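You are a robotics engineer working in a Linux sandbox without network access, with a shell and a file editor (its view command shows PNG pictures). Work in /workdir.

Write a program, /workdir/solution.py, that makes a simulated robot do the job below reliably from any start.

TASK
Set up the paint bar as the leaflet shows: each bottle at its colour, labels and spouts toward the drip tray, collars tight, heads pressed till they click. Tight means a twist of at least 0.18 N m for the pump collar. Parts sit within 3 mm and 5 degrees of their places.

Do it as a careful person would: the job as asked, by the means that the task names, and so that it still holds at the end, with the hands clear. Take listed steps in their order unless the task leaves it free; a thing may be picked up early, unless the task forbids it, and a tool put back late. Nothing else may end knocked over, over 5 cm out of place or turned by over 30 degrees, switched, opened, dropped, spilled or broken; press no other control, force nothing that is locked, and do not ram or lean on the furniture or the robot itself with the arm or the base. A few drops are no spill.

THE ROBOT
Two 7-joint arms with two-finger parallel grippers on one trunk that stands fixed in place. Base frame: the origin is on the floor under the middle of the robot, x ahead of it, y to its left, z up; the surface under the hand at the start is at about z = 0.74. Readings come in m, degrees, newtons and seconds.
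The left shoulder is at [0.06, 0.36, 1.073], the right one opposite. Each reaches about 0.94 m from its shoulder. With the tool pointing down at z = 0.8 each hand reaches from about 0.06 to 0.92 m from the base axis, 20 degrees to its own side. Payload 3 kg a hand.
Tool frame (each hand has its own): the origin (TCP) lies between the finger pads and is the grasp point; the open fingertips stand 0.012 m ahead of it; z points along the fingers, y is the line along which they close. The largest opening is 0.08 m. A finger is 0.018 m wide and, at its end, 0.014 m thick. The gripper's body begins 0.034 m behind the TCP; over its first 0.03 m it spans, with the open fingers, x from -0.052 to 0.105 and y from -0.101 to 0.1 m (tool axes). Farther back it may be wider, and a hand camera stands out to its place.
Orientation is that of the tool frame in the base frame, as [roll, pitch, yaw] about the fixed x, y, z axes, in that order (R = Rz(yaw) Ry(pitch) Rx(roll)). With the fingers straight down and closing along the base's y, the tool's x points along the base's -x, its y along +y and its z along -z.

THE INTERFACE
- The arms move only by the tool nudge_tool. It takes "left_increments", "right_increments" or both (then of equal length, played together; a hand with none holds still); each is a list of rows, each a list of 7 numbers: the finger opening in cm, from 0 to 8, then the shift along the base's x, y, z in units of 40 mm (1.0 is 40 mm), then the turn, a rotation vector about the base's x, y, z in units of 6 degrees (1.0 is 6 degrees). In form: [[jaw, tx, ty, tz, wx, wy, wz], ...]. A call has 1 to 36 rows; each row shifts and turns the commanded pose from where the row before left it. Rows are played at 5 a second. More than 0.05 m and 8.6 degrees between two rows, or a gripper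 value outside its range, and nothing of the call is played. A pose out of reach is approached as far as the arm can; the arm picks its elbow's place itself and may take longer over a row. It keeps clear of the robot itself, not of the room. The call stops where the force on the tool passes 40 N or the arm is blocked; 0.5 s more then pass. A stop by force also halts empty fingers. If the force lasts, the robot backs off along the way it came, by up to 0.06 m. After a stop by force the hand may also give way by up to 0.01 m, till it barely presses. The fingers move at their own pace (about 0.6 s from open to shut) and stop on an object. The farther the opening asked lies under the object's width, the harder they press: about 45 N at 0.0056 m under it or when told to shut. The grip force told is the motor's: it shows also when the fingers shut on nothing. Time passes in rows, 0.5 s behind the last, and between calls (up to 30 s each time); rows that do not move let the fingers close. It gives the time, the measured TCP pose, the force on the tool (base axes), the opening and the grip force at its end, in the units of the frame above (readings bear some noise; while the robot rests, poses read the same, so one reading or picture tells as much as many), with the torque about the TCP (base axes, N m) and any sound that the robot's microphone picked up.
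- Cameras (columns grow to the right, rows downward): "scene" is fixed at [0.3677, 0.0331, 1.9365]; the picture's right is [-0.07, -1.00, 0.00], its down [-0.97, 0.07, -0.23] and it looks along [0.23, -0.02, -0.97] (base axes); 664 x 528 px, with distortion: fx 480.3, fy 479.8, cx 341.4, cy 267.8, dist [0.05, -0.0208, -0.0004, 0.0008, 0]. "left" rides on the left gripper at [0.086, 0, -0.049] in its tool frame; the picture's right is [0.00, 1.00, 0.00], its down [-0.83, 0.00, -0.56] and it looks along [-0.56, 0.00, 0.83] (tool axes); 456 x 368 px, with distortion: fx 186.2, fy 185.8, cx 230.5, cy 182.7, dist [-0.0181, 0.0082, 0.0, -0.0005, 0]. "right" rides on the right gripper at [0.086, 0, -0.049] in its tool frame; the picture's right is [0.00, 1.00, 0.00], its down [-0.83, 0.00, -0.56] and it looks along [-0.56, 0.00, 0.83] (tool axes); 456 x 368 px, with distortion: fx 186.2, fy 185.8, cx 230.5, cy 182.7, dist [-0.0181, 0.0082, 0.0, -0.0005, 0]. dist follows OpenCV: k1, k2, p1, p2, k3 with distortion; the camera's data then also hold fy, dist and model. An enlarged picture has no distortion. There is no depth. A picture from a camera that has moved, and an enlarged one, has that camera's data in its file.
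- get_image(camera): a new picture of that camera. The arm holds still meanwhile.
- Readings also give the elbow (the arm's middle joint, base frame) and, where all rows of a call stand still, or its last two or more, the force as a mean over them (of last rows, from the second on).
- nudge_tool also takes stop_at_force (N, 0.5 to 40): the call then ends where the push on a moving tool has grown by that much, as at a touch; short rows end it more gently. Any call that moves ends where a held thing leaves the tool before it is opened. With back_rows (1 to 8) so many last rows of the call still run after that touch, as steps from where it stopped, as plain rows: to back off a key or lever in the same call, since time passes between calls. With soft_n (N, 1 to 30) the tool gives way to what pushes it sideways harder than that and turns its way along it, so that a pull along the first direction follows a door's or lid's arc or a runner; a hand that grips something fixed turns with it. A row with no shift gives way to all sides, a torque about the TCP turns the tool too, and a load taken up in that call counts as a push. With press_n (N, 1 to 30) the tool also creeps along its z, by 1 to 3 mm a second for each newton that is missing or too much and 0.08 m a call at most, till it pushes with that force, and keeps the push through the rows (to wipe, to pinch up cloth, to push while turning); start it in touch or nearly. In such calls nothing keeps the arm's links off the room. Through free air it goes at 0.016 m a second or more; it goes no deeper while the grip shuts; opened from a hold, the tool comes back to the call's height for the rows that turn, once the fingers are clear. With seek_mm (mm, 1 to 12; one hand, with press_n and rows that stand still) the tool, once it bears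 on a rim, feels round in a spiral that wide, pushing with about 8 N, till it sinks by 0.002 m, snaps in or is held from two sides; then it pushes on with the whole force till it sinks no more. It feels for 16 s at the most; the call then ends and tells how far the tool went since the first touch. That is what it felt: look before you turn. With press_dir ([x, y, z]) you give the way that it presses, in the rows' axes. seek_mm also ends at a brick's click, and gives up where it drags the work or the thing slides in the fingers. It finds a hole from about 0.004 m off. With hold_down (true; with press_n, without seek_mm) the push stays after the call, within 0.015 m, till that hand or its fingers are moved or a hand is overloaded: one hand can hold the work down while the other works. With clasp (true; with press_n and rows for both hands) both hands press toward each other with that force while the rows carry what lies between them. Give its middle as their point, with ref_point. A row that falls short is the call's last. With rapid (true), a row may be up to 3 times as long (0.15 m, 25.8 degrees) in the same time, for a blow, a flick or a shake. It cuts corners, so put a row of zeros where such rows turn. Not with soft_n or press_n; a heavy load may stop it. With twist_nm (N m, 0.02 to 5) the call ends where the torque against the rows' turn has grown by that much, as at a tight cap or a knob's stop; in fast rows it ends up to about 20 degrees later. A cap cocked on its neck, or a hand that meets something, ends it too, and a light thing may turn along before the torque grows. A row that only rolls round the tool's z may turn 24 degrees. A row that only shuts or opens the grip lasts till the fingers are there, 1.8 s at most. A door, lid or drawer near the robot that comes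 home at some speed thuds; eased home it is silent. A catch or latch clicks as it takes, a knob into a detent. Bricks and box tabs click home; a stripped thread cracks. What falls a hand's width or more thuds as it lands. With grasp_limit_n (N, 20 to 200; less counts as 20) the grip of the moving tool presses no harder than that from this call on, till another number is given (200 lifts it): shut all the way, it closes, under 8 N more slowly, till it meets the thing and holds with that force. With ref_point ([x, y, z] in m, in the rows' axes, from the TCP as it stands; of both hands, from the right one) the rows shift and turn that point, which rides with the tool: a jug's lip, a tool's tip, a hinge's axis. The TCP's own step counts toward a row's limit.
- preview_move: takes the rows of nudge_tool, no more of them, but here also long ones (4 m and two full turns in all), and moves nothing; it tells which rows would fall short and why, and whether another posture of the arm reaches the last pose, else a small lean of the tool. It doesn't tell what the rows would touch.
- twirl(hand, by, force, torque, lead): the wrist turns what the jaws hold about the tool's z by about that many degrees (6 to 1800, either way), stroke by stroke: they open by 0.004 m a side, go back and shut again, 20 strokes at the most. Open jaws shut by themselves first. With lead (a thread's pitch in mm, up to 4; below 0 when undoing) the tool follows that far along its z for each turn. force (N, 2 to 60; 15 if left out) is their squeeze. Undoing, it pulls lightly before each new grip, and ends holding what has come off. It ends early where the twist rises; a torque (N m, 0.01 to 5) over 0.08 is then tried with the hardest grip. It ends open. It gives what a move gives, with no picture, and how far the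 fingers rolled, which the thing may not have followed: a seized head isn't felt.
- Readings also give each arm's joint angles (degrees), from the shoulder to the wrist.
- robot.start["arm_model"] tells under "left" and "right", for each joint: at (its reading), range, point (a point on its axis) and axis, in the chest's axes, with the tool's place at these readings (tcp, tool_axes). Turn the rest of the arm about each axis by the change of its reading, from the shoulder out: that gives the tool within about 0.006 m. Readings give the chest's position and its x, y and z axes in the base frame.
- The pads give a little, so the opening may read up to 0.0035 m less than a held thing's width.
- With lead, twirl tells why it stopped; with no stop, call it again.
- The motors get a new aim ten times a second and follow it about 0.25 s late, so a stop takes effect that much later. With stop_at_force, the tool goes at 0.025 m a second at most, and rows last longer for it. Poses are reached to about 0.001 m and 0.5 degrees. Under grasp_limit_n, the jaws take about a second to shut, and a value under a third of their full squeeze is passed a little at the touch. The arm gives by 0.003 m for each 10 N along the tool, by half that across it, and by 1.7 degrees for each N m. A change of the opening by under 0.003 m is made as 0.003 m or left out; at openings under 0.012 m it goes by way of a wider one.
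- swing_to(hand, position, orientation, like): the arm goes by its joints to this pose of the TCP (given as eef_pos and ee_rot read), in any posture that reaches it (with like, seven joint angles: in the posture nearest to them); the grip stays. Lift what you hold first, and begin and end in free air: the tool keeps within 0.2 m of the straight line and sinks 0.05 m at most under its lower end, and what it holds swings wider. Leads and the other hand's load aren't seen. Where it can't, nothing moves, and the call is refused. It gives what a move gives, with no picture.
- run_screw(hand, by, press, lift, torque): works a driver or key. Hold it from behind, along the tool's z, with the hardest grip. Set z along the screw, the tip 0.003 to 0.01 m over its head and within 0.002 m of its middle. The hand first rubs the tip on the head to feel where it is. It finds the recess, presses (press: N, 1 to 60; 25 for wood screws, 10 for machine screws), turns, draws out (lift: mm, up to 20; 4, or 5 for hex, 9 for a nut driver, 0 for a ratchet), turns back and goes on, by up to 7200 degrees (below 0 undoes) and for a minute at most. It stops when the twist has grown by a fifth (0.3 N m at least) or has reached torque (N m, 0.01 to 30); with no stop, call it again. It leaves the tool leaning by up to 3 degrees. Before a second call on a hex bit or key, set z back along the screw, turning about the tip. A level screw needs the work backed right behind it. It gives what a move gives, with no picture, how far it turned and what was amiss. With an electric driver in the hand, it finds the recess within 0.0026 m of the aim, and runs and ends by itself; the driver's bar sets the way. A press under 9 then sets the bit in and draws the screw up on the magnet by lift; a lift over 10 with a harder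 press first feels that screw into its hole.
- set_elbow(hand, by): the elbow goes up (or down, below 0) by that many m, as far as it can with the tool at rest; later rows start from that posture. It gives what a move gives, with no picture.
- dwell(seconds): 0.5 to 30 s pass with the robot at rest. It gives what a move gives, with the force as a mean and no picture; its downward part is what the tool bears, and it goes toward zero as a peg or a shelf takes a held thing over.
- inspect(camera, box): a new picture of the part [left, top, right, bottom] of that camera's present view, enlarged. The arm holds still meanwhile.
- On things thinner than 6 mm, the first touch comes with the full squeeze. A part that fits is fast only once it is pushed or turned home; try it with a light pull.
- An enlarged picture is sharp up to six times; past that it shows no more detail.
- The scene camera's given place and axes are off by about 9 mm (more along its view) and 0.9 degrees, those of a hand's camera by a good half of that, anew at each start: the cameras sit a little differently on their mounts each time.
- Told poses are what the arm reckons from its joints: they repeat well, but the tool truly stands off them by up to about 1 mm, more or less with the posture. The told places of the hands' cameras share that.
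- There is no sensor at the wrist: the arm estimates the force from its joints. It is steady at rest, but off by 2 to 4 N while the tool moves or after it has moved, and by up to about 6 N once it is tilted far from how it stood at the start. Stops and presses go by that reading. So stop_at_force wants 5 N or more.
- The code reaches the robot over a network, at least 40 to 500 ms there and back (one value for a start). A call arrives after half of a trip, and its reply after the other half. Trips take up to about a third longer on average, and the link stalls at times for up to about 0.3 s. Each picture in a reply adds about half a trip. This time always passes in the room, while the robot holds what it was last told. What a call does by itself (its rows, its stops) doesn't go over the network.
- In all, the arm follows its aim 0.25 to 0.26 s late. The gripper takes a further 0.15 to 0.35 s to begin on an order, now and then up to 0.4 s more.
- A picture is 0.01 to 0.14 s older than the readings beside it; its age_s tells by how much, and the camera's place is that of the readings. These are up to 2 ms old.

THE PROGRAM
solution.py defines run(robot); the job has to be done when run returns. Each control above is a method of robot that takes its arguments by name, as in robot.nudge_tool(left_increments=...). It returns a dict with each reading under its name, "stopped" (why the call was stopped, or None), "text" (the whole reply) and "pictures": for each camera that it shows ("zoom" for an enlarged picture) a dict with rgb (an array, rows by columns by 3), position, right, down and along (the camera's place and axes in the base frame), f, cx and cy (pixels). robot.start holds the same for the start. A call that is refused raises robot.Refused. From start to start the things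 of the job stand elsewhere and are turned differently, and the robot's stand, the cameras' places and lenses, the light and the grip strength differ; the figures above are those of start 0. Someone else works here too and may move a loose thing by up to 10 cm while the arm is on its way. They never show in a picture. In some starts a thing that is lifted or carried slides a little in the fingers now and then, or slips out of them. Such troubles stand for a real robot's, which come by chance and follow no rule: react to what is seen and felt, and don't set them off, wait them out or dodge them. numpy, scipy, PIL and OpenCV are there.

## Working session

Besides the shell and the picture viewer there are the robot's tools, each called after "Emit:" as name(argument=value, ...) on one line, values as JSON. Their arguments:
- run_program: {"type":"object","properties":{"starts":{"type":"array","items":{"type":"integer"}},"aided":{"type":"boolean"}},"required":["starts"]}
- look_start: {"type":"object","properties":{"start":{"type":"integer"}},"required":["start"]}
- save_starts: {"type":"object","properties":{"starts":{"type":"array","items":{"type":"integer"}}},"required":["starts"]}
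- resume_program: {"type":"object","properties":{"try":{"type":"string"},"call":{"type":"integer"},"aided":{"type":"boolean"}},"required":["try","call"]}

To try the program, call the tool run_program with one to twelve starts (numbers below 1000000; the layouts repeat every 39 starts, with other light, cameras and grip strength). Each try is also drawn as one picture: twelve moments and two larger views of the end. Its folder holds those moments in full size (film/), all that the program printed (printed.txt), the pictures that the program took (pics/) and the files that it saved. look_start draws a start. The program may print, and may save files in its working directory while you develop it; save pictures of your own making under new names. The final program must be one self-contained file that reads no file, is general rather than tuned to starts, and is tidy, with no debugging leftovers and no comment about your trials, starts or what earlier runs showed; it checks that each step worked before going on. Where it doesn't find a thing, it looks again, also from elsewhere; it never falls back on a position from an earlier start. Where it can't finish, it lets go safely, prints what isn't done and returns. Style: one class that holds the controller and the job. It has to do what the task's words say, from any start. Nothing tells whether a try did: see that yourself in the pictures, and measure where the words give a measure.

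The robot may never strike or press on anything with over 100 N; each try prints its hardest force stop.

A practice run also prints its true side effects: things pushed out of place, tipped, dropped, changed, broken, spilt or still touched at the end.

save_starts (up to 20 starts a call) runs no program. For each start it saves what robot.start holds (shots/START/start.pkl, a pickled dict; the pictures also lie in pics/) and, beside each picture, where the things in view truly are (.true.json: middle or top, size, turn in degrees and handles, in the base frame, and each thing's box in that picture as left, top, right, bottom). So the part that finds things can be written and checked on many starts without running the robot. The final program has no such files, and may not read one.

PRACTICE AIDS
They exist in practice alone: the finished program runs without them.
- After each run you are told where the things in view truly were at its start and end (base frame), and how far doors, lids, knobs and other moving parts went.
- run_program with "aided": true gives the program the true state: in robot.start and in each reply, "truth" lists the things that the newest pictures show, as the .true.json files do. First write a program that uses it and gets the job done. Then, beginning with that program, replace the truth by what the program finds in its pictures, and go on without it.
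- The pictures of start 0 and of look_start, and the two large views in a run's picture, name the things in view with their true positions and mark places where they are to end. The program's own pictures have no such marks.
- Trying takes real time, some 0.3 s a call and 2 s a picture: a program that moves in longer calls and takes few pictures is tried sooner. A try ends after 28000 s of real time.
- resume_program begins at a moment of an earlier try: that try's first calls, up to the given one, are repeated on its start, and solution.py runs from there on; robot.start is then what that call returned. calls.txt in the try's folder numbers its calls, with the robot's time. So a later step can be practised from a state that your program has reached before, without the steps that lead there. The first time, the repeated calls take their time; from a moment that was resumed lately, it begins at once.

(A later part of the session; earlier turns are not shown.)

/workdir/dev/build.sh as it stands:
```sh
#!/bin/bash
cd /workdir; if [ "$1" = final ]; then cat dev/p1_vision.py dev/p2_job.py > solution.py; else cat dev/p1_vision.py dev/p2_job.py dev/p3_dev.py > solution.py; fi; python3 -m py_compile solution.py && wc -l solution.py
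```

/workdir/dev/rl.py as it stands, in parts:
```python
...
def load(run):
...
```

Emit:
run_program(starts=[20,21,22,23,24,25,26,27,28,29], aided=false)

```text
start 20: the program ran to its end; ended at 1294 s after 496 calls; force stops 20, the hardest at 124 N; side effects: none; picture: runs/036_start20/film.png
truly, at the start (base frame, m): paint bar stand middle [0.676, 0.065, 0.761], turned -146.0 degrees; square yellow paint bottle middle [0.683, 0.343, 0.796], turned -141.0 degrees; pump barrel middle [0.889, -0.138, 0.813], turned -80.0 degrees; square blue paint bottle middle [0.579, 0.499, 0.796], turned 167.0 degrees; pump barrel middle [0.901, -0.207, 0.813], turned -80.0 degrees; square green paint bottle middle [0.526, 0.24, 0.796], turned 35.0 degrees; pump barrel middle [0.913, -0.276, 0.813], turned -80.0 degrees; drip tray middle [0.85, 0.33, 0.748], turned -90.0 degrees; steel grate middle [0.77, 0.37, 0.752], turned -96.0 degrees; pump collar middle [0.617, -0.103, 0.748], turned 179.0 degrees; pump head middle [0.785, -0.156, 0.774], turned -80.0 degrees; pump collar middle [0.611, -0.23, 0.748], turned 156.0 degrees; pump head middle [0.797, -0.225, 0.774], turned -80.0 degrees; pump collar middle [0.523, -0.218, 0.748], turned -147.0 degrees; pump head middle [0.809, -0.294, 0.774], turned -80.0 degrees; drying board middle [0.81, -0.222, 0.788], turned -80.0 degrees
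truly, at the end (base frame, m): paint bar stand middle [0.68, 0.061, 0.761], turned -148.0 degrees; square yellow paint bottle middle [0.76, 0.072, 0.808], turned -148.0 degrees; pump barrel middle [0.889, -0.138, 0.813], turned -80.0 degrees; square blue paint bottle middle [0.547, -0.324, 0.764], turned 124.0 degrees; pump barrel middle [0.901, -0.207, 0.813], turned -80.0 degrees; square green paint bottle middle [0.526, 0.24, 0.796], turned 35.0 degrees; pump barrel middle [0.913, -0.276, 0.813], turned -80.0 degrees; drip tray middle [0.66, 0.09, 0.758], turned -148.0 degrees; steel grate middle [0.66, 0.09, 0.766], turned -147.0 degrees; pump collar middle [0.617, -0.103, 0.748], turned 179.0 degrees; pump head middle [0.785, -0.156, 0.774], turned -80.0 degrees; pump collar middle [0.611, -0.23, 0.748], turned 156.0 degrees; pump head middle [0.797, -0.225, 0.774], turned -80.0 degrees; pump collar middle [0.523, -0.218, 0.748], turned -147.0 degrees; pump head middle [0.809, -0.294, 0.774], turned -80.0 degrees
the blue bottle has slipped out of the fingers
the blue bottle must first be laid down where there is more room
the blue bottle has slipped out of the fingers
the blue bottle has slipped out of the fingers
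the blue bottle must first be laid down where there is more room
the blue bottle has slipped out of the fingers
the blue bottle must first be laid down where there is more room
the hand was stopped on its way
the hand was stopped on its way
the hand was stopped on its way
the hand was stopped on its way
the hand was stopped on its way
the hand was stopped on its way
the hand was stopped on its way
the hand was stopped on its way
the hand was stopped on its way
the hand was stopped on its way
the hand was stopped on its way
the hand was stopped on its way
the hand was stopped on its way
the hand was stopped on its way
the hand was stopped on its way
the hand was stopped on its way
the hand was stopped on its way
the hand was stopped on its way
the hand was stopped on its way
the hand was stopped on its way
the blue bottle has slipped out of the fingers
Not in place: blue bottle, green bottle, barrel, barrel, barrel, collar, collar, collar, head, head, head

start 21: the program ran to its end; ended at 1516 s after 835 calls; force stops 0; side effects: none; picture: runs/036_start21/film.png
truly, at the start (base frame, m): paint bar stand middle [0.677, -0.068, 0.761], turned 20.0 degrees; square yellow paint bottle middle [0.619, 0.227, 0.796], turned 152.0 degrees; pump barrel middle [0.831, -0.244, 0.813], turned -84.0 degrees; square blue paint bottle middle [0.535, 0.28, 0.796], turned 152.0 degrees; pump barrel middle [0.838, -0.314, 0.813], turned -84.0 degrees; square green paint bottle middle [0.608, 0.142, 0.796], turned 116.0 degrees; pump barrel middle [0.846, -0.383, 0.813], turned -84.0 degrees; drip tray middle [0.795, 0.231, 0.748], turned -93.0 degrees; steel grate middle [0.711, 0.233, 0.752], turned -87.0 degrees; pump collar middle [0.476, -0.219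, 0.748], turned -68.0 degrees; pump head middle [0.727, -0.255, 0.774], turned -84.0 degrees; pump collar middle [0.503, -0.422, 0.748], turned -95.0 degrees; pump head middle [0.734, -0.324, 0.774], turned -84.0 degrees; pump collar middle [0.554, -0.507, 0.748], turned -130.0 degrees; pump head middle [0.741, -0.394, 0.774], turned -84.0 degrees; drying board middle [0.746, -0.323, 0.788], turned -84.0 degrees
truly, at the end (base frame, m): paint bar stand middle [0.677, -0.068, 0.761], turned 20.0 degrees; square yellow paint bottle middle [0.595, -0.062, 0.808], turned 20.0 degrees; pump barrel middle [0.595, -0.062, 0.841], turned -69.0 degrees; square blue paint bottle middle [0.665, -0.036, 0.808], turned 21.0 degrees; pump barrel middle [0.665, -0.036, 0.841], turned -69.0 degrees; square green paint bottle middle [0.734, -0.01, 0.808], turned 21.0 degrees; pump barrel middle [0.734, -0.01, 0.841], turned -72.0 degrees; drip tray middle [0.69, -0.101, 0.758], turned -160.0 degrees; steel grate middle [0.691, -0.101, 0.766], turned 20.0 degrees; pump collar middle [0.595, -0.062, 0.86], turned 117.0 degrees; pump head middle [0.604, -0.085, 0.905], turned 21.0 degrees; pump collar middle [0.665, -0.036, 0.86], turned 108.0 degrees; pump head middle [0.674, -0.06, 0.906], turned 21.0 degrees; pump collar middle [0.734, -0.01, 0.86], turned 72.0 degrees; pump head middle [0.742, -0.034, 0.905], turned 21.0 degrees
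The paint bar is set up.

start 22: the program ran to its end; ended at 2052 s after 1049 calls; force stops 0; side effects: none; picture: runs/036_start22/film.png
truly, at the start (base frame, m): paint bar stand middle [0.544, -0.06, 0.761], turned 6.0 degrees; square yellow paint bottle middle [0.592, 0.108, 0.796], turned 94.0 degrees; pump barrel middle [0.91, -0.22, 0.813], turned -76.0 degrees; square blue paint bottle middle [0.748, 0.373, 0.796], turned 163.0 degrees; pump barrel middle [0.927, -0.288, 0.813], turned -76.0 degrees; square green paint bottle middle [0.671, 0.113, 0.796], turned -88.0 degrees; pump barrel middle [0.944, -0.356, 0.813], turned -76.0 degrees; drip tray middle [0.789, 0.218, 0.748], turned -63.0 degrees; steel grate middle [0.504, 0.246, 0.752], turned -95.0 degrees; pump collar middle [0.709, -0.238, 0.754], turned 93.0 degrees; pump head middle [0.808, -0.245, 0.774], turned -76.0 degrees; pump collar middle [0.441, -0.232, 0.748], turned 9.0 degrees; pump head middle [0.825, -0.313, 0.774], turned -76.0 degrees; pump collar middle [0.482, -0.389, 0.748], turned 141.0 degrees; pump head middle [0.842, -0.381, 0.774], turned -76.0 degrees; drying board middle [0.837, -0.31, 0.788], turned -76.0 degrees
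truly, at the end (base frame, m): paint bar stand middle [0.544, -0.059, 0.761], turned 6.0 degrees; square yellow paint bottle middle [0.467, -0.034, 0.808], turned 6.0 degrees; square blue paint bottle middle [0.541, -0.025, 0.808], turned 6.0 degrees; pump barrel middle [0.542, -0.025, 0.841], turned 37.0 degrees; square green paint bottle middle [0.614, -0.017, 0.808], turned 6.0 degrees; pump barrel middle [0.614, -0.017, 0.841], turned 38.0 degrees; drip tray middle [0.549, -0.096, 0.758], turned -174.0 degrees; steel grate middle [0.548, -0.095, 0.766], turned -174.0 degrees; pump collar middle [0.614, -0.017, 0.86], turned -80.0 degrees; pump head middle [0.47, -0.059, 0.905], turned 7.0 degrees; pump collar middle [0.541, -0.025, 0.86], turned -178.0 degrees; pump head middle [0.545, -0.05, 0.905], turned 6.0 degrees; pump collar middle [0.467, -0.034, 0.86], turned -14.0 degrees; pump head middle [0.616, -0.042, 0.906], turned 6.0 degrees
the blue bottle has slipped out of the fingers
the head has slipped out of the fingers
The paint bar is set up.

start 23: the program ran to its end; ended at 1851 s after 888 calls; force stops 0; side effects: none; picture: runs/036_start23/film.png
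truly, at the start (base frame, m): paint bar stand middle [0.705, 0.0, 0.761], turned 23.0 degrees; square yellow paint bottle middle [0.534, 0.281, 0.796], turned -147.0 degrees; pump barrel middle [0.89, -0.302, 0.813], turned -109.0 degrees; square blue paint bottle middle [0.578, 0.45, 0.796], turned -41.0 degrees; pump barrel middle [0.867, -0.368, 0.813], turned -109.0 degrees; square green paint bottle middle [0.537, 0.17, 0.796], turned 104.0 degrees; pump barrel middle [0.844, -0.434, 0.813], turned -109.0 degrees; drip tray middle [0.819, 0.246, 0.748], turned -77.0 degrees; steel grate middle [0.725, 0.347, 0.752], turned 92.0 degrees; pump collar middle [0.593, -0.151, 0.748], turned 172.0 degrees; pump head middle [0.791, -0.267, 0.774], turned -109.0 degrees; pump collar middle [0.689, -0.253, 0.754], turned 23.0 degrees; pump head middle [0.768, -0.334, 0.774], turned -109.0 degrees; pump collar middle [0.519, -0.254, 0.748], turned -8.0 degrees; pump head middle [0.745, -0.4, 0.774], turned -109.0 degrees; paint bar leaflet middle [1.005, 0.27, 0.873], turned -89.0 degrees
truly, at the end (base frame, m): paint bar stand middle [0.6, 0.02, 0.761], turned 23.0 degrees; square yellow paint bottle middle [0.52, 0.022, 0.808], turned 23.0 degrees; pump barrel middle [0.52, 0.021, 0.841], turned -67.0 degrees; square blue paint bottle middle [0.588, 0.05, 0.808], turned 23.0 degrees; pump barrel middle [0.587, 0.05, 0.841], turned -97.0 degrees; square green paint bottle middle [0.656, 0.08, 0.808], turned 24.0 degrees; pump barrel middle [0.656, 0.081, 0.841], turned -68.0 degrees; drip tray middle [0.615, -0.013, 0.758], turned 23.0 degrees; steel grate middle [0.614, -0.013, 0.766], turned 24.0 degrees; pump collar middle [0.588, 0.05, 0.86], turned 4.0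 degrees; pump head middle [0.53, -0.002, 0.905], turned 23.0 degrees; pump collar middle [0.656, 0.08, 0.86], turned -151.0 degrees; pump head middle [0.597, 0.027, 0.905], turned 23.0 degrees; pump collar middle [0.52, 0.022, 0.86], turned -164.0 degrees; pump head middle [0.665, 0.057, 0.905], turned 23.0 degrees
the head doesn't sit right
The paint bar is set up.

start 24: the program ran to its end; ended at 1590 s after 836 calls; force stops 0; side effects: none; picture: runs/036_start24/film.png
truly, at the start (base frame, m): paint bar stand middle [0.584, 0.106, 0.761], turned -151.0 degrees; square yellow paint bottle middle [0.508, 0.426, 0.796], turned -144.0 degrees; pump barrel middle [0.878, -0.151, 0.813], turned -100.0 degrees; square blue paint bottle middle [0.598, 0.607, 0.796], turned 65.0 degrees; pump barrel middle [0.866, -0.22, 0.813], turned -100.0 degrees; square green paint bottle middle [0.579, 0.282, 0.796], turned -107.0 degrees; pump barrel middle [0.854, -0.289, 0.813], turned -100.0 degrees; drip tray middle [0.845, 0.406, 0.748], turned -91.0 degrees; steel grate middle [0.745, 0.457, 0.752], turned 79.0 degrees; pump collar middle [0.553, -0.066, 0.748], turned -55.0 degrees; pump head middle [0.775, -0.133, 0.774], turned -100.0 degrees; pump collar middle [0.501, -0.185, 0.748], turned 35.0 degrees; pump head middle [0.763, -0.202, 0.774], turned -100.0 degrees; pump collar middle [0.674, -0.257, 0.754], turned -100.0 degrees; pump head middle [0.751, -0.271, 0.774], turned -100.0 degrees; drying board middle [0.775, -0.204, 0.788], turned -100.0 degrees
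truly, at the end (base frame, m): paint bar stand middle [0.584, 0.106, 0.761], turned -151.0 degrees; square yellow paint bottle middle [0.666, 0.112, 0.808], turned -151.0 degrees; pump barrel middle [0.666, 0.112, 0.841], turned -91.0 degrees; square blue paint bottle middle [0.601, 0.077, 0.808], turned -151.0 degrees; pump barrel middle [0.601, 0.077, 0.841], turned -62.0 degrees; square green paint bottle middle [0.535, 0.041, 0.808], turned -151.0 degrees; pump barrel middle [0.536, 0.041, 0.841], turned -63.0 degrees; drip tray middle [0.567, 0.137, 0.758], turned -151.0 degrees; steel grate middle [0.567, 0.138, 0.766], turned 29.0 degrees; pump collar middle [0.535, 0.041, 0.86], turned 94.0 degrees; pump head middle [0.654, 0.134, 0.905], turned -151.0 degrees; pump collar middle [0.666, 0.112, 0.86], turned -113.0 degrees; pump head middle [0.589, 0.099, 0.905], turned -151.0 degrees; pump collar middle [0.601, 0.077, 0.86], turned 109.0 degrees; pump head middle [0.524, 0.063, 0.905], turned -152.0 degrees
The paint bar is set up.

start 25: the program ran to its end; ended at 1676 s after 911 calls; force stops 0; side effects: none; picture: runs/036_start25/film.png
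truly, at the start (base frame, m): paint bar stand middle [0.773, 0.019, 0.761], turned 176.0 degrees; square yellow paint bottle middle [0.613, 0.313, 0.796], turned -156.0 degrees; pump barrel middle [0.876, -0.131, 0.813], turned -92.0 degrees; square blue paint bottle middle [0.596, 0.507, 0.796], turned -80.0 degrees; pump barrel middle [0.874, -0.201, 0.813], turned -92.0 degrees; square green paint bottle middle [0.579, 0.058, 0.796], turned 9.0 degrees; pump barrel middle [0.872, -0.271, 0.813], turned -92.0 degrees; drip tray middle [0.816, 0.366, 0.748], turned -87.0 degrees; steel grate middle [0.72, 0.306, 0.752], turned 82.0 degrees; pump collar middle [0.496, -0.089, 0.748], turned -146.0 degrees; pump head middle [0.771, -0.128, 0.774], turned -92.0 degrees; pump collar middle [0.678, -0.248, 0.754], turned 112.0 degrees; pump head middle [0.769, -0.198, 0.774], turned -92.0 degrees; pump collar middle [0.647, -0.41, 0.748], turned -116.0 degrees; pump head middle [0.766, -0.268, 0.774], turned -92.0 degrees; drying board middle [0.781, -0.198, 0.788], turned -92.0 degrees
truly, at the end (base frame, m): paint bar stand middle [0.441, 0.099, 0.761], turned -109.0 degrees; square yellow paint bottle middle [0.498, 0.158, 0.808], turned -109.0 degrees; pump barrel middle [0.498, 0.158, 0.841], turned -79.0 degrees; square blue paint bottle middle [0.473, 0.088, 0.808], turned -109.0 degrees; pump barrel middle [0.473, 0.089, 0.841], turned -48.0 degrees; square green paint bottle middle [0.449, 0.018, 0.808], turned -109.0 degrees; pump barrel middle [0.449, 0.018, 0.841], turned -49.0 degrees; drip tray middle [0.408, 0.111, 0.758], turned -109.0 degrees; steel grate middle [0.408, 0.11, 0.766], turned 71.0 degrees; pump collar middle [0.449, 0.018, 0.86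], turned 42.0 degrees; pump head middle [0.474, 0.166, 0.905], turned -109.0 degrees; pump collar middle [0.473, 0.088, 0.86], turned -41.0 degrees; pump head middle [0.449, 0.097, 0.906], turned -109.0 degrees; pump collar middle [0.498, 0.158, 0.86], turned 89.0 degrees; pump head middle [0.425, 0.027, 0.905], turned -110.0 degrees
The paint bar is set up.

start 26: the program ran to its end; ended at 1907 s after 952 calls; force stops 0; side effects: none; picture: runs/036_start26/film.png
truly, at the start (base frame, m): paint bar stand middle [0.451, -0.048, 0.761], turned -79.0 degrees; square yellow paint bottle middle [0.609, 0.243, 0.796], turned -26.0 degrees; pump barrel middle [0.808, -0.293, 0.813], turned -88.0 degrees; square blue paint bottle middle [0.694, 0.322, 0.796], turned -26.0 degrees; pump barrel middle [0.811, -0.363, 0.813], turned -88.0 degrees; square green paint bottle middle [0.607, 0.069, 0.796], turned 8.0 degrees; pump barrel middle [0.814, -0.433, 0.813], turned -88.0 degrees; drip tray middle [0.794, 0.237, 0.748], turned -97.0 degrees; steel grate middle [0.495, 0.232, 0.752], turned -107.0 degrees; pump collar middle [0.628, -0.139, 0.748], turned -66.0 degrees; pump head middle [0.703, -0.297, 0.774], turned -88.0 degrees; pump collar middle [0.602, -0.355, 0.754], turned 45.0 degrees; pump head middle [0.706, -0.367, 0.774], turned -88.0 degrees; pump collar middle [0.605, -0.441, 0.754], turned 108.0 degrees; pump head middle [0.708, -0.437, 0.774], turned -88.0 degrees; paint bar leaflet middle [0.95, 0.219, 0.873], turned -91.0 degrees
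truly, at the end (base frame, m): paint bar stand middle [0.451, -0.047, 0.761], turned -79.0 degrees; square yellow paint bottle middle [0.472, 0.032, 0.808], turned -79.0 degrees; pump barrel middle [0.472, 0.032, 0.841], turned -50.0 degrees; square blue paint bottle middle [0.485, -0.04, 0.808], turned -79.0 degrees; pump barrel middle [0.486, -0.04, 0.841], turned -48.0 degrees; square green paint bottle middle [0.499, -0.114, 0.808], turned -79.0 degrees; pump barrel middle [0.499, -0.114, 0.841], turned -51.0 degrees; drip tray middle [0.417, -0.054, 0.758], turned -80.0 degrees; steel grate middle [0.416, -0.053, 0.766], turned -79.0 degrees; pump collar middle [0.472, 0.032, 0.86], turned 116.0 degrees; pump head middle [0.448, 0.027, 0.905], turned -79.0 degrees; pump collar middle [0.485, -0.04, 0.86], turned -106.0 degrees; pump head middle [0.461, -0.045, 0.905], turned -79.0 degrees; pump collar middle [0.499, -0.114, 0.86], turned -50.0 degrees; pump head middle [0.475, -0.119, 0.906], turned -79.0 degrees
the hand was stopped above its goal
the grate has moved
The paint bar is set up.

start 27: the program ran to its end; ended at 1900 s after 933 calls; force stops 0; side effects: none; picture: runs/036_start27/film.png
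truly, at the start (base frame, m): paint bar stand middle [0.687, -0.01, 0.761], turned -104.0 degrees; square yellow paint bottle middle [0.685, 0.318, 0.796], turned 11.0 degrees; pump barrel middle [0.854, -0.225, 0.813], turned -78.0 degrees; square blue paint bottle middle [0.497, 0.274, 0.796], turned -12.0 degrees; pump barrel middle [0.868, -0.293, 0.813], turned -78.0 degrees; square green paint bottle middle [0.63, 0.178, 0.796], turned 107.0 degrees; pump barrel middle [0.883, -0.362, 0.813], turned -78.0 degrees; drip tray middle [0.855, 0.237, 0.748], turned -98.0 degrees; steel grate middle [0.691, 0.413, 0.752], turned 12.0 degrees; pump collar middle [0.518, -0.115, 0.748], turned 5.0 degrees; pump head middle [0.751, -0.247, 0.774], turned -78.0 degrees; pump collar middle [0.464, -0.18, 0.748], turned 159.0 degrees; pump head middle [0.765, -0.316, 0.774], turned -78.0 degrees; pump collar middle [0.664, -0.364, 0.753], turned 125.0 degrees; pump head middle [0.78, -0.384, 0.774], turned -78.0 degrees; drying board middle [0.778, -0.313, 0.788], turned -78.0 degrees
truly, at the end (base frame, m): paint bar stand middle [0.688, -0.01, 0.761], turned -103.0 degrees; square yellow paint bottle middle [0.738, 0.053, 0.808], turned -103.0 degrees; pump barrel middle [0.738, 0.053, 0.841], turned -43.0 degrees; square blue paint bottle middle [0.721, -0.018, 0.808], turned -103.0 degrees; pump barrel middle [0.722, -0.018, 0.841], turned -42.0 degrees; square green paint bottle middle [0.704, -0.09, 0.808], turned -103.0 degrees; pump barrel middle [0.705, -0.09, 0.841], turned -44.0 degrees; drip tray middle [0.652, -0.003, 0.758], turned -103.0 degrees; steel grate middle [0.652, -0.004, 0.766], turned -103.0 degrees; pump collar middle [0.721, -0.018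, 0.86], turned 163.0 degrees; pump head middle [0.714, 0.059, 0.905], turned -105.0 degrees; pump collar middle [0.738, 0.053, 0.86], turned -16.0 degrees; pump head middle [0.698, -0.012, 0.905], turned -104.0 degrees; pump collar middle [0.704, -0.09, 0.86], turned -42.0 degrees; pump head middle [0.68, -0.084, 0.904], turned -104.0 degrees
the head has slipped out of the fingers
The paint bar is set up.

start 28: the program ran to its end; ended at 1654 s after 855 calls; force stops 0; side effects: none; picture: runs/036_start28/film.png
truly, at the start (base frame, m): paint bar stand middle [0.676, -0.071, 0.761], turned 0.0 degrees; square yellow paint bottle middle [0.387, 0.232, 0.796], turned 126.0 degrees; pump barrel middle [0.92, -0.223, 0.813], turned -92.0 degrees; square blue paint bottle middle [0.722, 0.375, 0.796], turned 175.0 degrees; pump barrel middle [0.918, -0.293, 0.813], turned -92.0 degrees; square green paint bottle middle [0.464, 0.075, 0.796], turned 3.0 degrees; pump barrel middle [0.917, -0.362, 0.813], turned -92.0 degrees; drip tray middle [0.766, 0.223, 0.748], turned -87.0 degrees; steel grate middle [0.615, 0.112, 0.752], turned -47.0 degrees; pump collar middle [0.737, -0.218, 0.754], turned -92.0 degrees; pump head middle [0.815, -0.22, 0.774], turned -92.0 degrees; pump collar middle [0.534, -0.265, 0.748], turned -34.0 degrees; pump head middle [0.813, -0.29, 0.774], turned -92.0 degrees; pump collar middle [0.587, -0.417, 0.748], turned 119.0 degrees; pump head middle [0.811, -0.36, 0.774], turned -92.0 degrees; paint bar leaflet middle [0.963, 0.233, 0.873], turned -91.0 degrees
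truly, at the end (base frame, m): paint bar stand middle [0.676, -0.071, 0.761], turned 0.0 degrees; square yellow paint bottle middle [0.603, -0.037, 0.808], turned 0.0 degrees; pump barrel middle [0.603, -0.037, 0.841], turned -62.0 degrees; square blue paint bottle middle [0.676, -0.037, 0.808], turned 0.0 degrees; pump barrel middle [0.676, -0.037, 0.841], turned 29.0 degrees; square green paint bottle middle [0.751, -0.037, 0.808], turned 0.0 degrees; pump barrel middle [0.751, -0.037, 0.841], turned -7.0 degrees; drip tray middle [0.677, -0.108, 0.758], turned 180.0 degrees; steel grate middle [0.677, -0.108, 0.766], turned 0.0 degrees; pump collar middle [0.751, -0.037, 0.86], turned 80.0 degrees; pump head middle [0.603, -0.062, 0.905], turned 0.0 degrees; pump collar middle [0.603, -0.037, 0.86], turned 157.0 degrees; pump head middle [0.676, -0.062, 0.905], turned 0.0 degrees; pump collar middle [0.676, -0.037, 0.86], turned -42.0 degrees; pump head middle [0.75, -0.062, 0.906], turned 0.0 degrees
The paint bar is set up.

start 29: the program ran to its end; ended at 1600 s after 831 calls; force stops 0; side effects: none; picture: runs/036_start29/film.png
truly, at the start (base frame, m): paint bar stand middle [0.671, -0.026, 0.761], turned 38.0 degrees; square yellow paint bottle middle [0.605, 0.245, 0.796], turned 88.0 degrees; pump barrel middle [0.796, -0.281, 0.813], turned -101.0 degrees; square blue paint bottle middle [0.601, 0.346, 0.796], turned 47.0 degrees; pump barrel middle [0.782, -0.349, 0.813], turned -101.0 degrees; square green paint bottle middle [0.517, 0.151, 0.796], turned -97.0 degrees; pump barrel middle [0.769, -0.418, 0.813], turned -101.0 degrees; drip tray middle [0.805, 0.273, 0.748], turned -89.0 degrees; steel grate middle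 [0.708, 0.343, 0.752], turned 105.0 degrees; pump collar middle [0.64, -0.194, 0.752], turned 63.0 degrees; pump head middle [0.693, -0.26, 0.774], turned -101.0 degrees; pump collar middle [0.603, -0.314, 0.754], turned -101.0 degrees; pump head middle [0.679, -0.329, 0.774], turned -101.0 degrees; pump collar middle [0.489, -0.344, 0.748], turned 123.0 degrees; pump head middle [0.666, -0.397, 0.774], turned -101.0 degrees; drying board middle [0.692, -0.331, 0.788], turned -101.0 degrees
truly, at the end (base frame, m): paint bar stand middle [0.671, -0.026, 0.761], turned 38.0 degrees; square yellow paint bottle middle [0.592, -0.045, 0.808], turned 38.0 degrees; pump barrel middle [0.592, -0.044, 0.841], turned -80.0 degrees; square blue paint bottle middle [0.65, 0.001, 0.808], turned 37.0 degrees; pump barrel middle [0.65, 0.001, 0.841], turned -84.0 degrees; square green paint bottle middle [0.709, 0.046, 0.808], turned 38.0 degrees; pump barrel middle [0.708, 0.047, 0.841], turned -52.0 degrees; drip tray middle [0.693, -0.055, 0.758], turned -143.0 degrees; steel grate middle [0.692, -0.056, 0.766], turned -143.0 degrees; pump collar middle [0.709, 0.046, 0.86], turned -119.0 degrees; pump head middle [0.607, -0.064, 0.905], turned 38.0 degrees; pump collar middle [0.65, 0.001, 0.86], turned 90.0 degrees; pump head middle [0.666, -0.02, 0.905], turned 37.0 degrees; pump collar middle [0.592, -0.045, 0.86], turned -35.0 degrees; pump head middle [0.724, 0.027, 0.905], turned 38.0 degrees
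The paint bar is set up.
```

```bash
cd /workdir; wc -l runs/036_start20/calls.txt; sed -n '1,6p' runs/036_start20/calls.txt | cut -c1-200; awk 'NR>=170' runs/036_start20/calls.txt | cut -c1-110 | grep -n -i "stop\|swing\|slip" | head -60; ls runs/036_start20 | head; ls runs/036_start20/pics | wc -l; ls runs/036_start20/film
```

```text
496 runs/036_start20/calls.txt
1 2.6 s nudge_tool
2 4.8 s nudge_tool
3 5.0 s get_image
4 7.7 s nudge_tool
5 7.8 s get_image
6 10.9 s nudge_tool
calls.txt
film
film.png
pics
printed.txt
solution.py
340
00_0s.png
01_59s.png
02_82s.png
03_144s.png
04_201s.png
05_281s.png
06_347s.png
07_543s.png
08_768s.png
09_1020s.png
10_1132s.png
11_1294s.png
```

View /workdir/runs/036_start20/film.png

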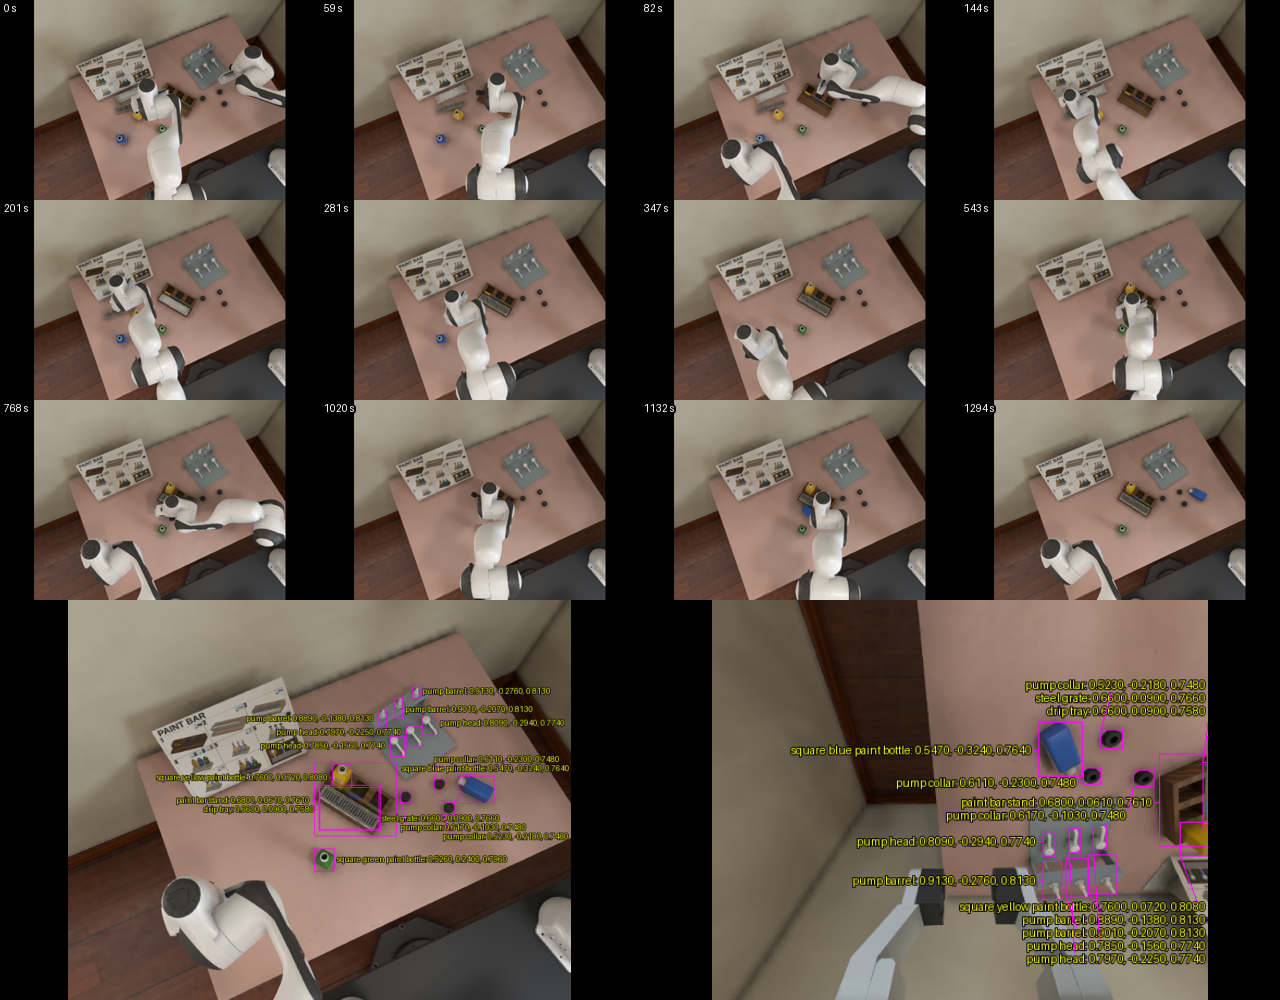

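```bash
cd /workdir; awk '{printf "%s:%s:%s ", $1, int($2), substr($4,1,5)} END {print ""}' <(tail -n +200 runs/036_start20/calls.txt) | fold -w 220; python3 - <<'E'
import json,glob,os
for f in sorted(glob.glob('/workdir/runs/036_start20/pics/*.json'))[-95:]:
    d=json.load(open(f)); print(os.path.basename(f)[:-5],[round(1000*x) for x in d['position']],end=' | ')
E
dev/build.sh
```

```text
200:382:get_i 201:387:nudge 202:388:set_e 203:388:get_i 204:391:nudge 205:392:nudge 206:393:get_i 207:395:nudge 208:395:get_i 209:398:nudge 210:398:get_i 211:404:nudge 212:405:set_e 213:405:get_i 214:408:nudge 215:419:nu
dge 216:420:set_e 217:421:inspe 218:424:nudge 219:424:inspe 220:428:nudge 221:428:inspe 222:454:nudge 223:454:inspe 224:459:nudge 225:459:inspe 226:466:nudge 227:467:set_e 228:467:inspe 229:471:nudge 230:471:inspe 231:47
4:nudge 232:475:inspe 233:503:nudge 234:503:inspe 235:507:nudge 236:507:inspe 237:511:nudge 238:511:inspe 239:518:nudge 240:519:set_e 241:519:inspe 242:522:nudge 243:522:inspe 244:524:nudge 245:525:inspe 246:527:nudge 24
7:527:inspe 248:530:nudge 249:530:inspe 250:543:nudge 251:543:inspe 252:545:nudge 253:546:nudge 254:547:nudge 255:550:nudge 256:552:nudge 257:555:nudge 258:556:nudge 259:558:nudge 260:560:nudge 261:563:nudge 262:563:get_
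i 263:566:nudge 264:566:get_i 265:569:nudge 266:569:get_i 267:574:nudge 268:574:get_i 269:577:nudge 270:579:nudge 271:579:get_i 272:582:nudge 273:584:set_e 274:584:get_i 275:587:nudge 276:587:get_i 277:592:nudge 278:592:
get_i 279:595:nudge 280:606:nudge 281:607:inspe 282:610:nudge 283:610:inspe 284:614:nudge 285:614:inspe 286:640:nudge 287:640:inspe 288:644:nudge 289:645:inspe 290:651:nudge 291:651:inspe 292:655:nudge 293:655:inspe 294:
658:nudge 295:659:inspe 296:688:nudge 297:688:inspe 298:691:nudge 299:691:inspe 300:695:nudge 301:695:inspe 302:702:nudge 303:703:set_e 304:703:inspe 305:706:nudge 306:706:inspe 307:709:nudge 308:709:inspe 309:711:nudge 
310:711:inspe 311:714:nudge 312:714:inspe 313:726:nudge 314:727:set_e 315:732:nudge 316:733:set_e 317:733:inspe 318:737:nudge 319:738:set_e 320:738:inspe 321:741:nudge 322:741:inspe 323:767:nudge 324:768:inspe 325:770:nu
dge 326:771:nudge 327:774:nudge 328:775:nudge 329:776:nudge 330:777:nudge 331:779:nudge 332:781:nudge 333:783:nudge 334:785:nudge 335:790:nudge 336:792:nudge 337:792:get_i 338:795:nudge 339:795:get_i 340:798:nudge 341:79
8:get_i 342:803:nudge 343:804:get_i 344:806:nudge 345:808:nudge 346:808:get_i 347:811:nudge 348:811:get_i 349:814:nudge 350:814:get_i 351:819:nudge 352:819:get_i 353:822:nudge 354:834:nudge 355:834:inspe 356:838:nudge 35
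7:838:inspe 358:841:nudge 359:841:inspe 360:868:nudge 361:869:inspe 362:873:nudge 363:873:inspe 364:880:nudge 365:881:set_e 366:881:inspe 367:884:nudge 368:884:inspe 369:888:nudge 370:888:inspe 371:915:nudge 372:916:set_
e 373:917:inspe 374:920:nudge 375:920:inspe 376:924:nudge 377:924:inspe 378:931:nudge 379:931:inspe 380:934:nudge 381:934:inspe 382:936:nudge 383:937:inspe 384:939:nudge 385:939:inspe 386:942:nudge 387:942:inspe 388:954:
nudge 389:954:inspe 390:957:nudge 391:958:nudge 392:959:nudge 393:961:nudge 394:963:nudge 395:966:nudge 396:967:nudge 397:969:nudge 398:971:nudge 399:974:nudge 400:974:get_i 401:976:nudge 402:977:get_i 403:980:nudge 404:
980:get_i 405:985:nudge 406:985:get_i 407:988:nudge 408:990:nudge 409:990:get_i 410:993:nudge 411:994:set_e 412:994:get_i 413:997:nudge 414:998:set_e 415:998:get_i 416:1003:nudge 417:1005:set_e 418:1005:get_i 419:1008:nu
dge 420:1019:nudge 421:1020:inspe 422:1023:nudge 423:1023:inspe 424:1027:nudge 425:1027:inspe 426:1056:nudge 427:1056:inspe 428:1061:nudge 429:1061:inspe 430:1067:nudge 431:1067:inspe 432:1071:nudge 433:1071:inspe 434:10
75:nudge 435:1075:inspe 436:1105:nudge 437:1105:inspe 438:1109:nudge 439:1109:inspe 440:1112:nudge 441:1112:inspe 442:1120:nudge 443:1121:set_e 444:1121:inspe 445:1124:nudge 446:1124:inspe 447:1126:nudge 448:1126:inspe 4
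49:1129:nudge 450:1129:inspe 451:1132:nudge 452:1132:inspe 453:1144:nudge 454:1145:set_e 455:1150:nudge 456:1152:set_e 457:1152:inspe 458:1155:nudge 459:1156:inspe 460:1159:nudge 461:1160:set_e 462:1161:inspe 463:1187:nu
dge 464:1188:inspe 465:1190:nudge 466:1191:nudge 467:1192:nudge 468:1195:nudge 469:1196:nudge 470:1197:nudge 471:1199:nudge 472:1201:nudge 473:1209:nudge 474:1213:nudge 475:1216:nudge 476:1220:nudge 477:1224:nudge 478:12
27:nudge 479:1231:nudge 480:1235:nudge 481:1239:nudge 482:1243:nudge 483:1247:nudge 484:1251:nudge 485:1255:nudge 486:1259:nudge 487:1263:nudge 488:1267:nudge 489:1271:nudge 490:1275:nudge 491:1279:nudge 492:1283:nudge 4
93:1287:nudge 494:1289:nudge 495:1291:nudge 496:1294:nudge 
259_zoom [693, 167, 1028] | 261_zoom [598, -4, 1028] | 264_zoom [711, 190, 955] | 266_zoom [604, 229, 956] | 268_zoom [586, 117, 957] | 271_zoom [787, 220, 957] | 273_zoom [564, 299, 956] | 275_zoom [525, 67, 956] | 278_zoom [786, 113, 957] | 280_zoom [759, 265, 956] | 282_zoom [615, 317, 956] | 284_zoom [498, 216, 957] | 286_zoom [525, 67, 956] | 289_zoom [517, 143, 879] | 300_left [385, 419, 1158] | 302_left [385, 100, 1158] | 304_left [685, 15, 1158] | 307_left [685, 525, 1158] | 310_right [383, -420, 1159] | 313_right [384, -99, 1158] | 315_right [685, -14, 1158] | 317_right [686, -525, 1159] | 321_zoom [695, 204, 958] | 323_zoom [546, 204, 957] | 325_zoom [573, 57, 957] | 328_zoom [695, 166, 1028] | 330_zoom [600, -2, 1029] | 332_zoom [694, 183, 956] | 334_zoom [587, 221, 957] | 336_zoom [568, 110, 957] | 339_zoom [769, 213, 958] | 341_zoom [547, 292, 955] | 343_zoom [507, 59, 956] | 346_zoom [771, 106, 957] | 348_zoom [742, 258, 957] | 350_zoom [597, 310, 956] | 352_zoom [479, 211, 956] | 354_zoom [507, 60, 957] | 360_zoom [560, 111, 958] | 363_zoom [683,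 105, 957] | 365_zoom [686, 208, 956] | 368_zoom [667, 121, 879] | 381_left [384, 420, 1158] | 383_left [384, 99, 1159] | 385_left [685, 15, 1158] | 387_left [684, 524, 1158] | 390_right [384, -420, 1158] | 393_right [384, -98, 1158] | 395_right [684, -15, 1160] | 397_right [684, -525, 1159] | 400_zoom [719, 209, 956] | 402_zoom [569, 208, 957] | 404_zoom [597, 61, 956] | 407_zoom [695, 164, 1028] | 409_zoom [600, -5, 1027] | 412_zoom [720, 191, 958] | 414_zoom [614, 229, 956] | 416_zoom [595, 118, 958] | 420_zoom [796, 218, 957] | 422_zoom [574, 299, 956] | 424_zoom [535, 66, 956] | 426_zoom [796, 114, 956] | 428_zoom [768, 265, 957] | 430_zoom [624, 317, 957] | 432_zoom [507, 218, 957] | 434_zoom [533, 66, 956] | 436_zoom [526, 145, 880] | 448_left [384, 420, 1158] | 450_left [385, 99, 1159] | 452_left [686, 16, 1158] | 454_left [686, 525, 1158] | 457_right [384, -420, 1159] | 460_right [384, -99, 1159] | 463_right [685, -15, 1158] | 466_right [685, -524, 1158] | 470_zoom [699, 205, 957] | 472_zoom [548, 205, 957] | 474_zoom [577, 57, 957] | 476_zoom [696, 163, 1026] | 478_zoom [601, -5, 1027] | 480_zoom [682, 178, 958] | 482_zoom [576, 218, 957] | 485_zoom [559, 105, 957] | 487_zoom [758, 206, 956] | 489_zoom [537, 286, 957] | 491_zoom [496, 52, 957] | 494_zoom [757, 100, 957] | 496_zoom [732, 253, 957] | 498_zoom [587, 304, 957] | 500_zoom [469, 206, 956] | 503_zoom [496, 54, 957] | 508_zoom [539, 184, 958] | 510_zoom [596, 76, 956] | 513_zoom [692, 152, 958] | 515_zoom [684, 123, 878] | 1956 solution.py
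```

Emit:
run_program(starts=[20], aided=true)

```text
start 20: the program ran to its end; ended at 1573 s after 843 calls; force stops 0; side effects: none; picture: runs/037_start20/film.png
truly, at the start (base frame, m): paint bar stand middle [0.676, 0.065, 0.761], turned -146.0 degrees; square yellow paint bottle middle [0.683, 0.343, 0.796], turned -141.0 degrees; pump barrel middle [0.889, -0.138, 0.813], turned -80.0 degrees; square blue paint bottle middle [0.579, 0.499, 0.796], turned 167.0 degrees; pump barrel middle [0.901, -0.207, 0.813], turned -80.0 degrees; square green paint bottle middle [0.526, 0.24, 0.796], turned 35.0 degrees; pump barrel middle [0.913, -0.276, 0.813], turned -80.0 degrees; drip tray middle [0.85, 0.33, 0.748], turned -90.0 degrees; steel grate middle [0.77, 0.37, 0.752], turned -96.0 degrees; pump collar middle [0.617, -0.103, 0.748], turned 179.0 degrees; pump head middle [0.785, -0.156, 0.774], turned -80.0 degrees; pump collar middle [0.611, -0.23, 0.748], turned 156.0 degrees; pump head middle [0.797, -0.225, 0.774], turned -80.0 degrees; pump collar middle [0.523, -0.218, 0.748], turned -147.0 degrees; pump head middle [0.809, -0.294, 0.774], turned -80.0 degrees; drying board middle [0.81, -0.222, 0.788], turned -80.0 degrees
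truly, at the end (base frame, m): paint bar stand middle [0.676, 0.065, 0.761], turned -146.0 degrees; square yellow paint bottle middle [0.756, 0.079, 0.808], turned -146.0 degrees; pump barrel middle [0.757, 0.079, 0.841], turned -86.0 degrees; square blue paint bottle middle [0.695, 0.037, 0.808], turned -146.0 degrees; pump barrel middle [0.696, 0.037, 0.841], turned -87.0 degrees; square green paint bottle middle [0.634, -0.005, 0.808], turned -146.0 degrees; pump barrel middle [0.635, -0.004, 0.841], turned -56.0 degrees; drip tray middle [0.656, 0.094, 0.758], turned -146.0 degrees; steel grate middle [0.656, 0.094, 0.766], turned -146.0 degrees; pump collar middle [0.634, -0.005, 0.86], turned 2.0 degrees; pump head middle [0.742, 0.1, 0.905], turned -145.0 degrees; pump collar middle [0.695, 0.037, 0.86], turned -2.0 degrees; pump head middle [0.682, 0.057, 0.905], turned -146.0 degrees; pump collar middle [0.756, 0.079, 0.86], turned 38.0 degrees; pump head middle [0.621, 0.017, 0.905], turned -146.0 degrees
The paint bar is set up.
```

```bash
cd /workdir; python3 - <<'E'
import cv2,numpy as np,glob
ids=[264,280,289, 332,360,368, 412,436,480, 508,513,515]
ims=[]
for i in ids:
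    im=cv2.imread(glob.glob(f'/workdir/runs/036_start20/pics/{i}_*.png')[0]); im=cv2.resize(im,(410,330),interpolation=cv2.INTER_AREA); cv2.putText(im,str(i),(4,18),0,.6,(255,255,255),2); ims.append(im)
cv2.imwrite('/tmp/m.png',np.vstack([np.hstack(ims[i:i+3]) for i in range(0,12,3)]))
E
```

```text
(no output)
```

View /tmp/m.png

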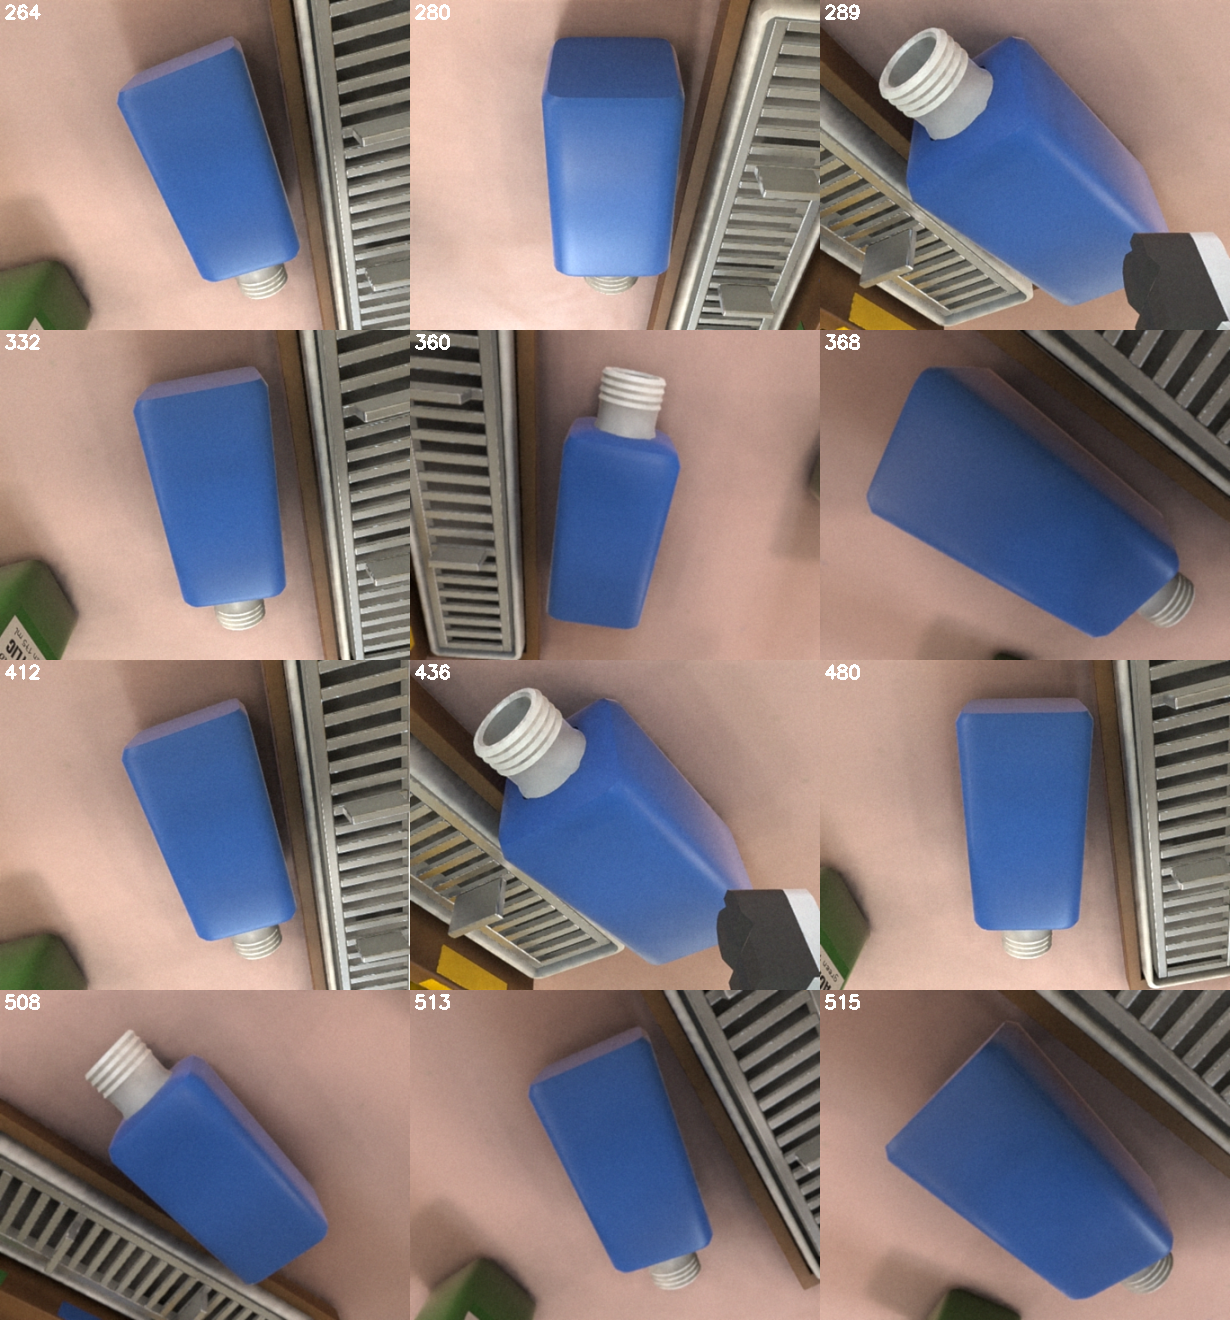

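```bash
cd /workdir; cat > dev/diag.py <<'E'
def run(robot):
    s = robot.start
    print(s.get('text', '')[:1500]); print('STOPPED', s.get('stopped'))
    for t in s.get('truth') or []:
        if 'blue' in t['name']: print(t)
    r = robot.get_image(camera='scene')
    for t in r.get('truth') or []:
        if 'blue' in t['name']: print(t)
    robot.get_image(camera='right')
E
cp dev/diag.py solution.py
```

```text
(no output)
```

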